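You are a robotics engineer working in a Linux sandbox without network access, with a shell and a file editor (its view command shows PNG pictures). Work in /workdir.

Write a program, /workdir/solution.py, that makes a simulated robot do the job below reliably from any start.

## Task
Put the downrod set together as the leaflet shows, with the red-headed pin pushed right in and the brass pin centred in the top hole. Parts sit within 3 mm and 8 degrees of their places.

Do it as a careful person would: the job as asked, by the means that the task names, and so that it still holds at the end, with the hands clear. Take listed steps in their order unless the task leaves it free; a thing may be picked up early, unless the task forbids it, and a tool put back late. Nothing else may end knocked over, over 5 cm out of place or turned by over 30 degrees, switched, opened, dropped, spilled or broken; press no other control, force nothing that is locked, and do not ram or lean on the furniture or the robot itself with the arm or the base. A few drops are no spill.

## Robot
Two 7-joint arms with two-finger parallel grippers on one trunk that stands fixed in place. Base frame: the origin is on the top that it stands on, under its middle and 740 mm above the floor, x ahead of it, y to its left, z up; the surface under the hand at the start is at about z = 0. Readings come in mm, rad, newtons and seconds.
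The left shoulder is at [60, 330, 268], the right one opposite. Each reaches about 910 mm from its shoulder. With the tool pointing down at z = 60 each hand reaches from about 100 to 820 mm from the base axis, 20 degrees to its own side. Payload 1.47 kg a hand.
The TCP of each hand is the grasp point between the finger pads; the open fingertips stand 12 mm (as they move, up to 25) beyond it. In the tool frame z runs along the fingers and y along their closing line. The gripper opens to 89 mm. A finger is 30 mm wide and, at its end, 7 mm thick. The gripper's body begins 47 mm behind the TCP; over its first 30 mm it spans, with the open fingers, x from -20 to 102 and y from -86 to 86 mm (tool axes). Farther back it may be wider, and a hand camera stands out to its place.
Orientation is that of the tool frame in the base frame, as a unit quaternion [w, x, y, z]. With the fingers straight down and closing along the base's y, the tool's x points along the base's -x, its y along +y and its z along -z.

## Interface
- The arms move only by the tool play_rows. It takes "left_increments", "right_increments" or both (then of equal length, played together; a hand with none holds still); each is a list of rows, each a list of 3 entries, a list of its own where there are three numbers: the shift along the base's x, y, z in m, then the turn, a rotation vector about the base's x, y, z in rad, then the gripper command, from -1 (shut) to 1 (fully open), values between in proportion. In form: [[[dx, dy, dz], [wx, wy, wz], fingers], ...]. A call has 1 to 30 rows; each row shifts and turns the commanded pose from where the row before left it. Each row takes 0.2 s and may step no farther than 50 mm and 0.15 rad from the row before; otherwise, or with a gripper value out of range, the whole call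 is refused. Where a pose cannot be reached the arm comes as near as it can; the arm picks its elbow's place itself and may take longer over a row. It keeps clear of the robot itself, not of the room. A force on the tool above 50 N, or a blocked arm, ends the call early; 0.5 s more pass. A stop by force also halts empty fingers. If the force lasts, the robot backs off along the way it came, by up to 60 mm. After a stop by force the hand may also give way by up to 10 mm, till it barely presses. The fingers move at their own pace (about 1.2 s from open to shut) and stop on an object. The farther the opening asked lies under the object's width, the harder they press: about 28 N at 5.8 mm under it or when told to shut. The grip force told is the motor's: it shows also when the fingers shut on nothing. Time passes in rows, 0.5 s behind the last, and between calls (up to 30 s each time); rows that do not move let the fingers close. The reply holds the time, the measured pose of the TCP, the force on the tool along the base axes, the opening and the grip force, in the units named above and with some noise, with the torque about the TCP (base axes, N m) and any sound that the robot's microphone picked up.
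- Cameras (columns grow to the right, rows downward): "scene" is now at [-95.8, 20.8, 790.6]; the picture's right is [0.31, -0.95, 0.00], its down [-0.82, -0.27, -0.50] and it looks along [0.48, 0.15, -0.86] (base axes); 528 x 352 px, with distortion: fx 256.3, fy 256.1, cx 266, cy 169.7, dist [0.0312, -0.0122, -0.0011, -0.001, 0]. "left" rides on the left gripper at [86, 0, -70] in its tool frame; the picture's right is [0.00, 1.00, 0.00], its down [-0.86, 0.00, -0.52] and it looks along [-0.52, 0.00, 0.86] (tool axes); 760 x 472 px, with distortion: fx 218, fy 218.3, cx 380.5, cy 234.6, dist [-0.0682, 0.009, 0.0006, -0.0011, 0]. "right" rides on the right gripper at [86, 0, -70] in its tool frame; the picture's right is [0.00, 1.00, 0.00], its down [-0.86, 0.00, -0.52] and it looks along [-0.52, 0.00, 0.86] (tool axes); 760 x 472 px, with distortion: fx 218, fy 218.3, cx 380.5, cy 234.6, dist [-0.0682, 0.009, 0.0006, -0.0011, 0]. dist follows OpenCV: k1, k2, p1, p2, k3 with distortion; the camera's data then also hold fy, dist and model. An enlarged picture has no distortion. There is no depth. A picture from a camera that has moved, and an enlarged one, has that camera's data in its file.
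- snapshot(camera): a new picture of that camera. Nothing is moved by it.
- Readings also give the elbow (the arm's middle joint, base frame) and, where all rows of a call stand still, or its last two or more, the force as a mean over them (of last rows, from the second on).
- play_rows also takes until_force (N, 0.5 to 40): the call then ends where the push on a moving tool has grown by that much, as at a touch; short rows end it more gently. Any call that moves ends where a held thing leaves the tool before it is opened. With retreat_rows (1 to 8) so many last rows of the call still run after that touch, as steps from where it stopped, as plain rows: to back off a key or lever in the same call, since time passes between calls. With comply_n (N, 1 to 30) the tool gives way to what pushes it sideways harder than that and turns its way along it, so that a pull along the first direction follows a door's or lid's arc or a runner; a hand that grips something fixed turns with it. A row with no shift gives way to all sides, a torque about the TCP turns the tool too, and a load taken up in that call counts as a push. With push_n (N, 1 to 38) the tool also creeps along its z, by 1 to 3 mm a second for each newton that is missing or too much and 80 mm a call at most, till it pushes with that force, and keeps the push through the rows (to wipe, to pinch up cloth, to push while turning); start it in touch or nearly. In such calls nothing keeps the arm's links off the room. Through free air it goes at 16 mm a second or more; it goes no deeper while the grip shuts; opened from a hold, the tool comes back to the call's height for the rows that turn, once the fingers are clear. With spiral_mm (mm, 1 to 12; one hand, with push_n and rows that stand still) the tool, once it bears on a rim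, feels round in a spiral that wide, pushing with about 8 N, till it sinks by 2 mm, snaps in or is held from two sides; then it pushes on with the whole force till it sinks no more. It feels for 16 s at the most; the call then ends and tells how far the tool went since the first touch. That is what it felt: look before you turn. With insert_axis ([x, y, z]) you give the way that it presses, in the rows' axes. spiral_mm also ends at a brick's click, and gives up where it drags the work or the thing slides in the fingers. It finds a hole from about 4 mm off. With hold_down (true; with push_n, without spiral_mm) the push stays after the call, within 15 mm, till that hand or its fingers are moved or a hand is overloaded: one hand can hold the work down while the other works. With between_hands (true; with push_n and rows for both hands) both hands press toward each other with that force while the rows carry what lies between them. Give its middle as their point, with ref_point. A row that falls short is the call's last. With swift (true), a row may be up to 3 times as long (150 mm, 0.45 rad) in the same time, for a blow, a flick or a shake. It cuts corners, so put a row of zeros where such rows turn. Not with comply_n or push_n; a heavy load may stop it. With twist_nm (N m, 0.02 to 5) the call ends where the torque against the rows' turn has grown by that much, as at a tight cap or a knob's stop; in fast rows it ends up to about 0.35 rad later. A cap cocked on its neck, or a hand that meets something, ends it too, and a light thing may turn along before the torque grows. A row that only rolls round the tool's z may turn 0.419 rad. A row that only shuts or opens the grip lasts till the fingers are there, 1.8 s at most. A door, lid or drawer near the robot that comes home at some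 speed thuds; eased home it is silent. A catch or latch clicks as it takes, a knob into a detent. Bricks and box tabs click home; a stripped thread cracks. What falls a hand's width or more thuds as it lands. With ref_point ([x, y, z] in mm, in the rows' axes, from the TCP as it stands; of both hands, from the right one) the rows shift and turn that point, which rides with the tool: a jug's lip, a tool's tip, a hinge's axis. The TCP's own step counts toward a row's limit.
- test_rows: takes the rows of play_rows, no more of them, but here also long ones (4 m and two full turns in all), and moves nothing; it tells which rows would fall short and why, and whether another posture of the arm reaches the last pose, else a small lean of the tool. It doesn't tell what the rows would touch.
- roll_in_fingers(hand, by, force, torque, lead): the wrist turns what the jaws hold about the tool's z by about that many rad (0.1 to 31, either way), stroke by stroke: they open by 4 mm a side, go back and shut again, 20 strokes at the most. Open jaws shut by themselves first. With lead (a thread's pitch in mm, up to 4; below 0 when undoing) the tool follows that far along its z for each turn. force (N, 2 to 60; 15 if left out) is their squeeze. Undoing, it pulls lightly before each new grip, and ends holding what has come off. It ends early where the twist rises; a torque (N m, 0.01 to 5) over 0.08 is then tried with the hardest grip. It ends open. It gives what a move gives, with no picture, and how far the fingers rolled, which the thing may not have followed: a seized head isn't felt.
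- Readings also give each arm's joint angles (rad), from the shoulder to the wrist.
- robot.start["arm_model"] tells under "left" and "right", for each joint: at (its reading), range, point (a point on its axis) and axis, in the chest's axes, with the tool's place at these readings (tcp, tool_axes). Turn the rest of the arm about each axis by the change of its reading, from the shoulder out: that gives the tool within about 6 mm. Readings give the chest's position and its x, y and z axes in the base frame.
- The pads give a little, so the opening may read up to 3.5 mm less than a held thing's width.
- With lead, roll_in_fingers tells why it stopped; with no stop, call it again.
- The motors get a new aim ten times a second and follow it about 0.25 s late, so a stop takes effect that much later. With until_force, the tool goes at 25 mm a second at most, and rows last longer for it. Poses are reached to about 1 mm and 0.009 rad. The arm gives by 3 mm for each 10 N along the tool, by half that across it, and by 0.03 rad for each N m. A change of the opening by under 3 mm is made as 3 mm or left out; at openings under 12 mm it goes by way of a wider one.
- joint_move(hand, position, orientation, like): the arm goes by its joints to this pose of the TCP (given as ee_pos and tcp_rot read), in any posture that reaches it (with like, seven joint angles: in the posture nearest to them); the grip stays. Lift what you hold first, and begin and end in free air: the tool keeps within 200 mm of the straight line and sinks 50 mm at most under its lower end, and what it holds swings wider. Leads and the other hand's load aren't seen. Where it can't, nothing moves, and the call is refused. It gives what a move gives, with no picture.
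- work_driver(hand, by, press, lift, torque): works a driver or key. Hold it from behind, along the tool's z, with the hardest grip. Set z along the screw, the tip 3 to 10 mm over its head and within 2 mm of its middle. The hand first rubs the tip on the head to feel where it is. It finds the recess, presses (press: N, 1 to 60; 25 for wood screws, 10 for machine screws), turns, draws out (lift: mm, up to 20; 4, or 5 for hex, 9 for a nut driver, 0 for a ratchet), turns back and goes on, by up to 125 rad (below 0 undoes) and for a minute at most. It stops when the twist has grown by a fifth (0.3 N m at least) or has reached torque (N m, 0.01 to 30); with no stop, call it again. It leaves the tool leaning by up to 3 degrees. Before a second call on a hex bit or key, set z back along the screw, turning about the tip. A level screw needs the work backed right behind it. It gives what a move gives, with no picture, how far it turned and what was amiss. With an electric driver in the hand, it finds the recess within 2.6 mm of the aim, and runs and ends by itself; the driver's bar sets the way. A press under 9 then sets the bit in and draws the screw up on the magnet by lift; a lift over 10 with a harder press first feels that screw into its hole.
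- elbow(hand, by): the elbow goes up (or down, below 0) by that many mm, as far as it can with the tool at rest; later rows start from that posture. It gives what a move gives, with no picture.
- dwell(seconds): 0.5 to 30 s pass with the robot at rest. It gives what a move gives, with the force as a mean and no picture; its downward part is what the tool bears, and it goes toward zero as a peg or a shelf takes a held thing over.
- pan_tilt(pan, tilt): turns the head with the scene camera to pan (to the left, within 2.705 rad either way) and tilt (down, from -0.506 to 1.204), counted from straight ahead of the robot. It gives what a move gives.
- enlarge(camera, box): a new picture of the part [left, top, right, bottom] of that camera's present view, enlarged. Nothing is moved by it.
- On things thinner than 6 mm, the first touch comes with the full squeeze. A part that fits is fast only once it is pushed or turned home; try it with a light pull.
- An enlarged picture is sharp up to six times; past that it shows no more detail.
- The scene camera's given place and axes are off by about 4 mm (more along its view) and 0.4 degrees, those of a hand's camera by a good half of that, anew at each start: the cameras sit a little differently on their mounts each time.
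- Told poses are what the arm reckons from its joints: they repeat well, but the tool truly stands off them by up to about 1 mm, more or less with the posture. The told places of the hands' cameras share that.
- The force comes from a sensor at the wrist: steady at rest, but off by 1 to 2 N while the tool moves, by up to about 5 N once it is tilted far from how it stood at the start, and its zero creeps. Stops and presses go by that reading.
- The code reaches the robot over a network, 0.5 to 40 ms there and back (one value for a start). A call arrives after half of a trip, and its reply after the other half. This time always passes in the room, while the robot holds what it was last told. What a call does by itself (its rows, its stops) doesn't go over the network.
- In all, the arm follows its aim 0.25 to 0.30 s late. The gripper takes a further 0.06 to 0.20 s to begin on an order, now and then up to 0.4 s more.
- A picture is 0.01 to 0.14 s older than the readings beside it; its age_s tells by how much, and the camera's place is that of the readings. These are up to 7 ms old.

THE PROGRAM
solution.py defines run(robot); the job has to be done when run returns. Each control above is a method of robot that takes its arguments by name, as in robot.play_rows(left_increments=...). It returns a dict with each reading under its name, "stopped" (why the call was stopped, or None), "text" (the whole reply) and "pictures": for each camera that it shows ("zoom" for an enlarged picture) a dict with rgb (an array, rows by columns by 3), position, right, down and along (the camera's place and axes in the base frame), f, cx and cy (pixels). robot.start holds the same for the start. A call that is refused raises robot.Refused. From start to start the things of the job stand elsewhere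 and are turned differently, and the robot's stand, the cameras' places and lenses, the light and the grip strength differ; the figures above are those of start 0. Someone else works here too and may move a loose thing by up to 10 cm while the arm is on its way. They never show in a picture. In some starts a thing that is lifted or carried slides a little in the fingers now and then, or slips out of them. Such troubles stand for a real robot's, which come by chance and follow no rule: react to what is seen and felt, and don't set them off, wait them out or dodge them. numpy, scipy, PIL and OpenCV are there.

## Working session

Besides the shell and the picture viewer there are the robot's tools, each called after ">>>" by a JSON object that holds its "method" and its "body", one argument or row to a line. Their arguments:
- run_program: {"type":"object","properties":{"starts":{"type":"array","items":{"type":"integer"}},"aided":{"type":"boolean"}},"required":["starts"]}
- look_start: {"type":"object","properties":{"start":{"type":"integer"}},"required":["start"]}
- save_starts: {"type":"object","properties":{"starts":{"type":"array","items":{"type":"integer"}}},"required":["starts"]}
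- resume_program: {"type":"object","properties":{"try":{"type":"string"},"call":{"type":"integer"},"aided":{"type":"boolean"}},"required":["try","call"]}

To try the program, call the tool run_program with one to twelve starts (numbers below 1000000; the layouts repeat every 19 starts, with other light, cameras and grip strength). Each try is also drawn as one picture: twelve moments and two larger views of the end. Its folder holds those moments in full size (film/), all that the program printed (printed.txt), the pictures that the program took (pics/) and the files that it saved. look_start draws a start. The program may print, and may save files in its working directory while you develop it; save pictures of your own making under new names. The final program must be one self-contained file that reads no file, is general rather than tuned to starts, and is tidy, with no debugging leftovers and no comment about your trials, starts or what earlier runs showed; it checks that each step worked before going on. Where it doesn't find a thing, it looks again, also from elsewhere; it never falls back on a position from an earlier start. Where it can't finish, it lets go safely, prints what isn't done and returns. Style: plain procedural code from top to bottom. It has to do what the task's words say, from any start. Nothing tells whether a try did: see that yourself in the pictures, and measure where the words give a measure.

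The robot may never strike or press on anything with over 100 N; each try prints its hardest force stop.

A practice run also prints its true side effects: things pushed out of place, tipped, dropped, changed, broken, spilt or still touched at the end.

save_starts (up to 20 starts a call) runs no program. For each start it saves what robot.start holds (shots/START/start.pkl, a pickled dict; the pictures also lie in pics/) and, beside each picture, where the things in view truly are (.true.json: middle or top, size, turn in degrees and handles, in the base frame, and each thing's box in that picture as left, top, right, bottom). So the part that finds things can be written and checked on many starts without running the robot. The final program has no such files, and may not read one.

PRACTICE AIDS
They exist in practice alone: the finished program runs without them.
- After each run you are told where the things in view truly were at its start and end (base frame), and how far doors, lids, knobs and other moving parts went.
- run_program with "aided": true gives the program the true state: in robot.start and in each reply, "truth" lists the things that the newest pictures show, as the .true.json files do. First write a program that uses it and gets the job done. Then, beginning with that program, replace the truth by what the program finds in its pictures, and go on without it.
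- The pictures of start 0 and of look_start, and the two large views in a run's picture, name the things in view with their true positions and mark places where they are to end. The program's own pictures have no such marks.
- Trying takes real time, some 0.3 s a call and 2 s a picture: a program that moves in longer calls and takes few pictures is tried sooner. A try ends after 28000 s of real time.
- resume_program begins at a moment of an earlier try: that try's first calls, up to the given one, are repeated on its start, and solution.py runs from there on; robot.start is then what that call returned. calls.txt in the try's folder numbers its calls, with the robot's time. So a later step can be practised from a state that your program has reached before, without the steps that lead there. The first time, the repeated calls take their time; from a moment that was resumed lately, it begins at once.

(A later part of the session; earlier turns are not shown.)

>>> {"method": "run_program", "body": {
  "starts": [400,401,402,403,404,405,406,407,408]
}}

```text
start 400: the program ran to its end; ended at 545 s after 359 calls; force stops 0; side effects: none; picture: runs/085_start400/film.png
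truly, at the start (base frame, mm): motor coupling middle [355.0, 108.0, 18.0], turned -136.0 degrees; short downrod middle [320.0, 505.0, 73.0], turned -60.0 degrees; red-headed pin middle [175.0, 247.0, 5.0], turned -154.0 degrees; coupling cover middle [381.0, 234.0, 23.0], turned 45.0 degrees; trim ring middle [244.0, 553.0, 6.0], turned 120.0 degrees; ceiling cup middle [204.0, 15.0, 23.0], turned 81.0 degrees; hanger ball middle [280.0, 339.0, 15.0], turned -45.0 degrees; brass pin middle [301.0, 245.0, 3.0], turned 98.0 degrees; downrod leaflet middle [571.0, 237.0, 133.0], turned -91.0 degrees
truly, at the end (base frame, mm): motor coupling middle [238.0, -159.0, 18.0], turned -76.0 degrees; short downrod middle [238.0, -159.0, 78.0], turned 104.0 degrees; red-headed pin middle [239.0, -164.0, 22.0], turned -76.0 degrees; coupling cover middle [238.0, -159.0, 29.0], turned 1.0 degrees; trim ring middle [238.0, -159.0, 58.0], turned 59.0 degrees; ceiling cup middle [239.0, -159.0, 86.0], turned 82.0 degrees; hanger ball middle [239.0, -159.0, 81.0], turned -121.0 degrees; brass pin middle [238.0, -158.0, 133.0], turned 104.0 degrees; downrod leaflet middle [571.0, 237.0, 133.0], turned -91.0 degrees
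The downrod set is together.

start 401: the program ran to its end; ended at 705 s after 457 calls; force stops 0; side effects: none; picture: runs/085_start401/film.png
truly, at the start (base frame, mm): motor coupling middle [119.0, 84.0, 18.0], turned 83.0 degrees; short downrod middle [370.0, 455.0, 73.0], turned -60.0 degrees; red-headed pin middle [322.0, 177.0, 5.0], turned 22.0 degrees; coupling cover middle [418.0, 196.0, 23.0], turned -84.0 degrees; trim ring middle [359.0, 362.0, 6.0], turned -142.0 degrees; ceiling cup middle [356.0, -32.0, 23.0], turned 43.0 degrees; hanger ball middle [246.0, 332.0, 15.0], turned -148.0 degrees; brass pin middle [263.0, 257.0, 3.0], turned 166.0 degrees; downrod leaflet middle [616.0, 171.0, 133.0], turned -88.0 degrees
truly, at the end (base frame, mm): short downrod middle [264.0, -194.0, 78.0], turned -55.0 degrees; red-headed pin middle [261.0, -190.0, 22.0], turned 123.0 degrees; coupling cover middle [264.0, -195.0, 29.0], turned -106.0 degrees; trim ring middle [264.0, -195.0, 58.0], turned 127.0 degrees; ceiling cup middle [264.0, -194.0, 86.0], turned -63.0 degrees; hanger ball middle [264.0, -195.0, 81.0], turned 154.0 degrees; brass pin middle [264.0, -194.0, 133.0], turned 125.0 degrees
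red-headed pin: the red-headed pin slipped out of the fingers
red-headed pin: the red-headed pin slipped out of the fingers
cover: the cover slipped out of the fingers
trim ring: the trim ring slipped out of the fingers
The downrod set is together.

start 402: the program ran to its end; ended at 523 s after 340 calls; force stops 0; side effects: none; picture: runs/085_start402/film.png
truly, at the start (base frame, mm): motor coupling middle [227.0, 196.0, 18.0], turned 53.0 degrees; short downrod middle [370.0, 455.0, 73.0], turned -60.0 degrees; red-headed pin middle [106.0, 114.0, 5.0], turned -87.0 degrees; coupling cover middle [291.0, 329.0, 23.0], turned -115.0 degrees; trim ring middle [503.0, 412.0, 6.0], turned 3.0 degrees; ceiling cup middle [409.0, -92.0, 23.0], turned -4.0 degrees; hanger ball middle [418.0, 214.0, 15.0], turned -95.0 degrees; brass pin middle [440.0, 23.0, 3.0], turned 57.0 degrees; downrod leaflet middle [622.0, 146.0, 133.0], turned -91.0 degrees
truly, at the end (base frame, mm): motor coupling middle [223.0, -67.0, 18.0], turned -75.0 degrees; short downrod middle [223.0, -67.0, 78.0], turned -76.0 degrees; coupling cover middle [223.0, -67.0, 29.0], turned 157.0 degrees; trim ring middle [223.0, -67.0, 58.0], turned -176.0 degrees; ceiling cup middle [223.0, -67.0, 86.0], turned -49.0 degrees; hanger ball middle [223.0, -67.0, 81.0], turned -168.0 degrees; brass pin middle [223.0, -67.0, 133.0], turned 103.0 degrees
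The downrod set is together.

start 403: the program ran to its end; ended at 598 s after 380 calls; force stops 0; side effects: none; picture: runs/085_start403/film.png
truly, at the start (base frame, mm): motor coupling middle [257.0, 101.0, 18.0], turned -157.0 degrees; short downrod middle [320.0, 405.0, 73.0], turned -60.0 degrees; red-headed pin middle [247.0, -65.0, 5.0], turned -6.0 degrees; coupling cover middle [316.0, 220.0, 23.0], turned 87.0 degrees; trim ring middle [139.0, 194.0, 6.0], turned -4.0 degrees; ceiling cup middle [288.0, -121.0, 23.0], turned 177.0 degrees; hanger ball middle [354.0, 22.0, 15.0], turned -84.0 degrees; brass pin middle [306.0, -12.0, 3.0], turned 54.0 degrees; downrod leaflet middle [553.0, 253.0, 133.0], turned -83.0 degrees
truly, at the end (base frame, mm): motor coupling middle [180.0, 116.0, 18.0], turned -150.0 degrees; short downrod middle [181.0, 116.0, 78.0], turned -151.0 degrees; coupling cover middle [181.0, 116.0, 29.0], turned -116.0 degrees; trim ring middle [180.0, 116.0, 58.0], turned -97.0 degrees; ceiling cup middle [181.0, 116.0, 86.0], turned 73.0 degrees; hanger ball middle [180.0, 116.0, 81.0], turned 141.0 degrees; brass pin middle [181.0, 116.0, 133.0], turned 29.0 degrees; downrod leaflet middle [553.0, 253.0, 133.0], turned -83.0 degrees
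red-headed pin: the red-headed pin slipped out of the fingers
cover: the cover slipped out of the fingers
The downrod set is together.

start 404: the program ran to its end; ended at 546 s after 360 calls; force stops 0; side effects: none; picture: runs/085_start404/film.png
truly, at the start (base frame, mm): motor coupling middle [230.0, 341.0, 18.0], turned 80.0 degrees; short downrod middle [370.0, 355.0, 73.0], turned -60.0 degrees; red-headed pin middle [233.0, -134.0, 5.0], turned -26.0 degrees; coupling cover middle [136.0, 130.0, 23.0], turned 108.0 degrees; trim ring middle [173.0, 16.0, 6.0], turned 174.0 degrees; ceiling cup middle [343.0, -154.0, 23.0], turned -1.0 degrees; hanger ball middle [351.0, 176.0, 15.0], turned 52.0 degrees; brass pin middle [271.0, -46.0, 6.0], turned -100.0 degrees; downrod leaflet middle [597.0, 38.0, 133.0], turned -84.0 degrees
truly, at the end (base frame, mm): motor coupling middle [390.0, 64.0, 18.0], turned -46.0 degrees; short downrod middle [390.0, 65.0, 78.0], turned -45.0 degrees; coupling cover middle [390.0, 64.0, 29.0], turned 104.0 degrees; trim ring middle [390.0, 64.0, 58.0], turned 165.0 degrees; ceiling cup middle [390.0, 64.0, 86.0], turned 14.0 degrees; hanger ball middle [390.0, 64.0, 81.0], turned -39.0 degrees; brass pin middle [389.0, 65.0, 133.0], turned -45.0 degrees
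hanger ball: the fingers closed to 0 mm, not on the hanger ball
The downrod set is together.

start 405: the program ran to its end; ended at 716 s after 443 calls; force stops 0; side effects: none; picture: runs/085_start405/film.png
truly, at the start (base frame, mm): motor coupling middle [439.0, -144.0, 18.0], turned 145.0 degrees; short downrod middle [223.0, 18.0, 73.0], turned -15.0 degrees; red-headed pin middle [322.0, -409.0, 5.0], turned 17.0 degrees; coupling cover middle [184.0, -272.0, 23.0], turned -127.0 degrees; trim ring middle [320.0, -35.0, 6.0], turned -58.0 degrees; ceiling cup middle [525.0, -385.0, 23.0], turned 124.0 degrees; hanger ball middle [557.0, -522.0, 15.0], turned 147.0 degrees; brass pin middle [310.0, -244.0, 3.0], turned 155.0 degrees; downrod leaflet middle [491.0, 63.0, 133.0], turned -46.0 degrees
truly, at the end (base frame, mm): motor coupling middle [228.0, -119.0, 18.0], turned 135.0 degrees; short downrod middle [228.0, -119.0, 78.0], turned -45.0 degrees; red-headed pin middle [232.0, -123.0, 22.0], turned -45.0 degrees; coupling cover middle [229.0, -119.0, 29.0], turned -49.0 degrees; trim ring middle [229.0, -119.0, 58.0], turned -3.0 degrees; ceiling cup middle [229.0, -118.0, 86.0], turned 123.0 degrees; hanger ball middle [228.0, -119.0, 81.0], turned -78.0 degrees; brass pin middle [228.0, -119.0, 133.0], turned -45.0 degrees; downrod leaflet middle [491.0, 63.0, 133.0], turned -46.0 degrees
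red-headed pin: the red-headed pin slipped out of the fingers
trim ring: the trim ring slipped out of the fingers
ceiling cup: the ceiling cup slipped out of the fingers
ceiling cup: the ceiling cup slipped out of the fingers
The downrod set is together.

start 406: the program ran to its end; ended at 535 s after 363 calls; force stops 0; side effects: none; picture: runs/085_start406/film.png
truly, at the start (base frame, mm): motor coupling middle [212.0, 96.0, 18.0], turned -106.0 degrees; short downrod middle [370.0, 255.0, 73.0], turned -60.0 degrees; red-headed pin middle [260.0, -115.0, 8.0], turned 177.0 degrees; coupling cover middle [351.0, 104.0, 23.0], turned -83.0 degrees; trim ring middle [161.0, 262.0, 6.0], turned 128.0 degrees; ceiling cup middle [377.0, -161.0, 23.0], turned -60.0 degrees; hanger ball middle [174.0, -109.0, 15.0], turned 143.0 degrees; brass pin middle [389.0, 13.0, 3.0], turned -37.0 degrees; downrod leaflet middle [596.0, -3.0, 133.0], turned -94.0 degrees
truly, at the end (base frame, mm): motor coupling middle [203.0, 37.0, 18.0], turned -90.0 degrees; short downrod middle [203.0, 36.0, 78.0], turned -91.0 degrees; red-headed pin middle [203.0, 42.0, 22.0], turned 90.0 degrees; coupling cover middle [203.0, 36.0, 29.0], turned -131.0 degrees; trim ring middle [203.0, 37.0, 58.0], turned 102.0 degrees; ceiling cup middle [204.0, 36.0, 86.0], turned -151.0 degrees; hanger ball middle [203.0, 36.0, 81.0], turned 129.0 degrees; brass pin middle [203.0, 35.0, 133.0], turned -92.0 degrees
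trim ring: the fingers closed to 0 mm, not on the trim ring
The downrod set is together.

start 407: the program ran to its end; ended at 599 s after 389 calls; force stops 0; side effects: none; picture: runs/085_start407/film.png
truly, at the start (base frame, mm): motor coupling middle [310.0, 264.0, 18.0], turned -53.0 degrees; short downrod middle [320.0, 505.0, 73.0], turned -60.0 degrees; red-headed pin middle [207.0, -13.0, 5.0], turned 39.0 degrees; coupling cover middle [125.0, 441.0, 23.0], turned 2.0 degrees; trim ring middle [149.0, 225.0, 6.0], turned -144.0 degrees; ceiling cup middle [366.0, 85.0, 23.0], turned -73.0 degrees; hanger ball middle [426.0, 275.0, 15.0], turned 72.0 degrees; brass pin middle [100.0, 150.0, 3.0], turned 90.0 degrees; downrod leaflet middle [592.0, 300.0, 133.0], turned -93.0 degrees
truly, at the end (base frame, mm): motor coupling middle [231.0, -142.0, 18.0], turned -76.0 degrees; short downrod middle [231.0, -142.0, 78.0], turned 104.0 degrees; red-headed pin middle [230.0, -137.0, 22.0], turned 105.0 degrees; coupling cover middle [231.0, -141.0, 29.0], turned -106.0 degrees; trim ring middle [231.0, -141.0, 58.0], turned -111.0 degrees; ceiling cup middle [231.0, -141.0, 86.0], turned -87.0 degrees; hanger ball middle [231.0, -141.0, 81.0], turned 56.0 degrees; brass pin middle [231.0, -142.0, 133.0], turned 105.0 degrees; downrod leaflet middle [592.0, 300.0, 133.0], turned -93.0 degrees
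red-headed pin: the red-headed pin slipped out of the fingers
The downrod set is together.

start 408: the program ran to its end; ended at 622 s after 396 calls; force stops 0; side effects: none; picture: runs/085_start408/film.png
truly, at the start (base frame, mm): motor coupling middle [112.0, -138.0, 18.0], turned 145.0 degrees; short downrod middle [370.0, 255.0, 73.0], turned -60.0 degrees; red-headed pin middle [262.0, -124.0, 16.0], turned -90.0 degrees; coupling cover middle [494.0, 356.0, 23.0], turned 30.0 degrees; trim ring middle [218.0, 241.0, 6.0], turned 129.0 degrees; ceiling cup middle [184.0, 63.0, 23.0], turned 36.0 degrees; hanger ball middle [447.0, 3.0, 15.0], turned -70.0 degrees; brass pin middle [305.0, 57.0, 3.0], turned -42.0 degrees; downrod leaflet middle [617.0, 3.0, 133.0], turned -90.0 degrees
truly, at the end (base frame, mm): short downrod middle [356.0, -47.0, 78.0], turned -46.0 degrees; red-headed pin middle [352.0, -43.0, 22.0], turned 135.0 degrees; coupling cover middle [356.0, -46.0, 29.0], turned -19.0 degrees; trim ring middle [356.0, -47.0, 58.0], turned 98.0 degrees; ceiling cup middle [356.0, -46.0, 86.0], turned 67.0 degrees; hanger ball middle [356.0, -46.0, 81.0], turned -159.0 degrees; brass pin middle [357.0, -47.0, 133.0], turned 135.0 degrees
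The downrod set is together.
```

View /workdir/runs/084_start395/film.png

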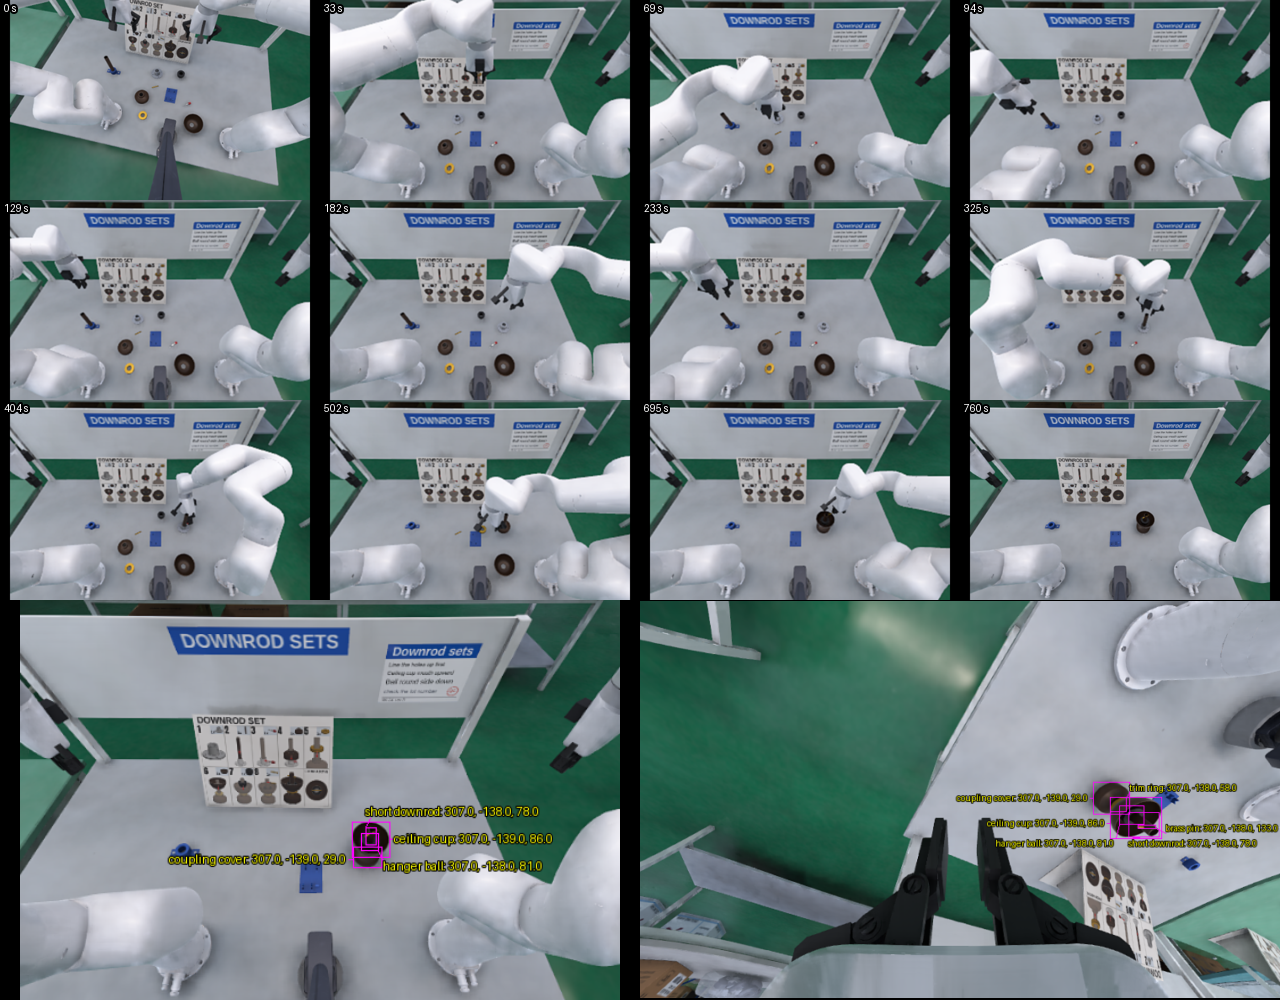

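```bash
cd /workdir && cmp solution.py dev/final_084.py && echo same && grep -n -i -E "open\(|pickle|truth|imread|imwrite|np\.load|dbg|debug|trial|practice|earlier run|start [0-9]|TODO|sleep" solution.py; grep -n "^import\|^from" solution.py; sed -n 1,30p solution.py; cat runs/08[45]_start*/printed.txt | sed 's/^[^:]*: //' | sed 's/the [a-z -]* slipped/X slipped/' | sort | uniq -c; grep -l slipped runs/08[45]_start*/printed.txt | wc -l
```

```text
same
6:import functools
7:import itertools
9:import cv2
10:import numpy as np
11:from scipy.optimize import least_squares
12:from scipy.spatial.transform import Rotation
"""Puts the downrod set together: coupling, rod, red-headed pin, cover, ring, cup, ball, brass pin.

Lengths are in mm and angles in rad. A pose is a pair (origin, axes) in the base frame. Every part
is a solid of revolution about its z; it is measured by fitting its outline to a hand's picture.
"""
import functools
import itertools

import cv2
import numpy as np
from scipy.optimize import least_squares
from scipy.spatial.transform import Rotation

UP = np.array([0.0, 0.0, 1.0])
LEVEL = np.eye(3)


class Setback(Exception):
    """A step did not work out; the text says what was seen or felt."""


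# ---------------------------------------------------------------- geometry

def turn(vector):
    return Rotation.from_rotvec(vector).as_matrix()


def turn_between(old, new):
    return Rotation.from_matrix(new @ old.T).as_rotvec()

     19 The downrod set is together.
     18 X slipped out of the fingers
      2 the coupling was not where it was expected
      1 the fingers closed to 0 mm, not on the hanger ball
      1 the fingers closed to 0 mm, not on the trim ring
8
```

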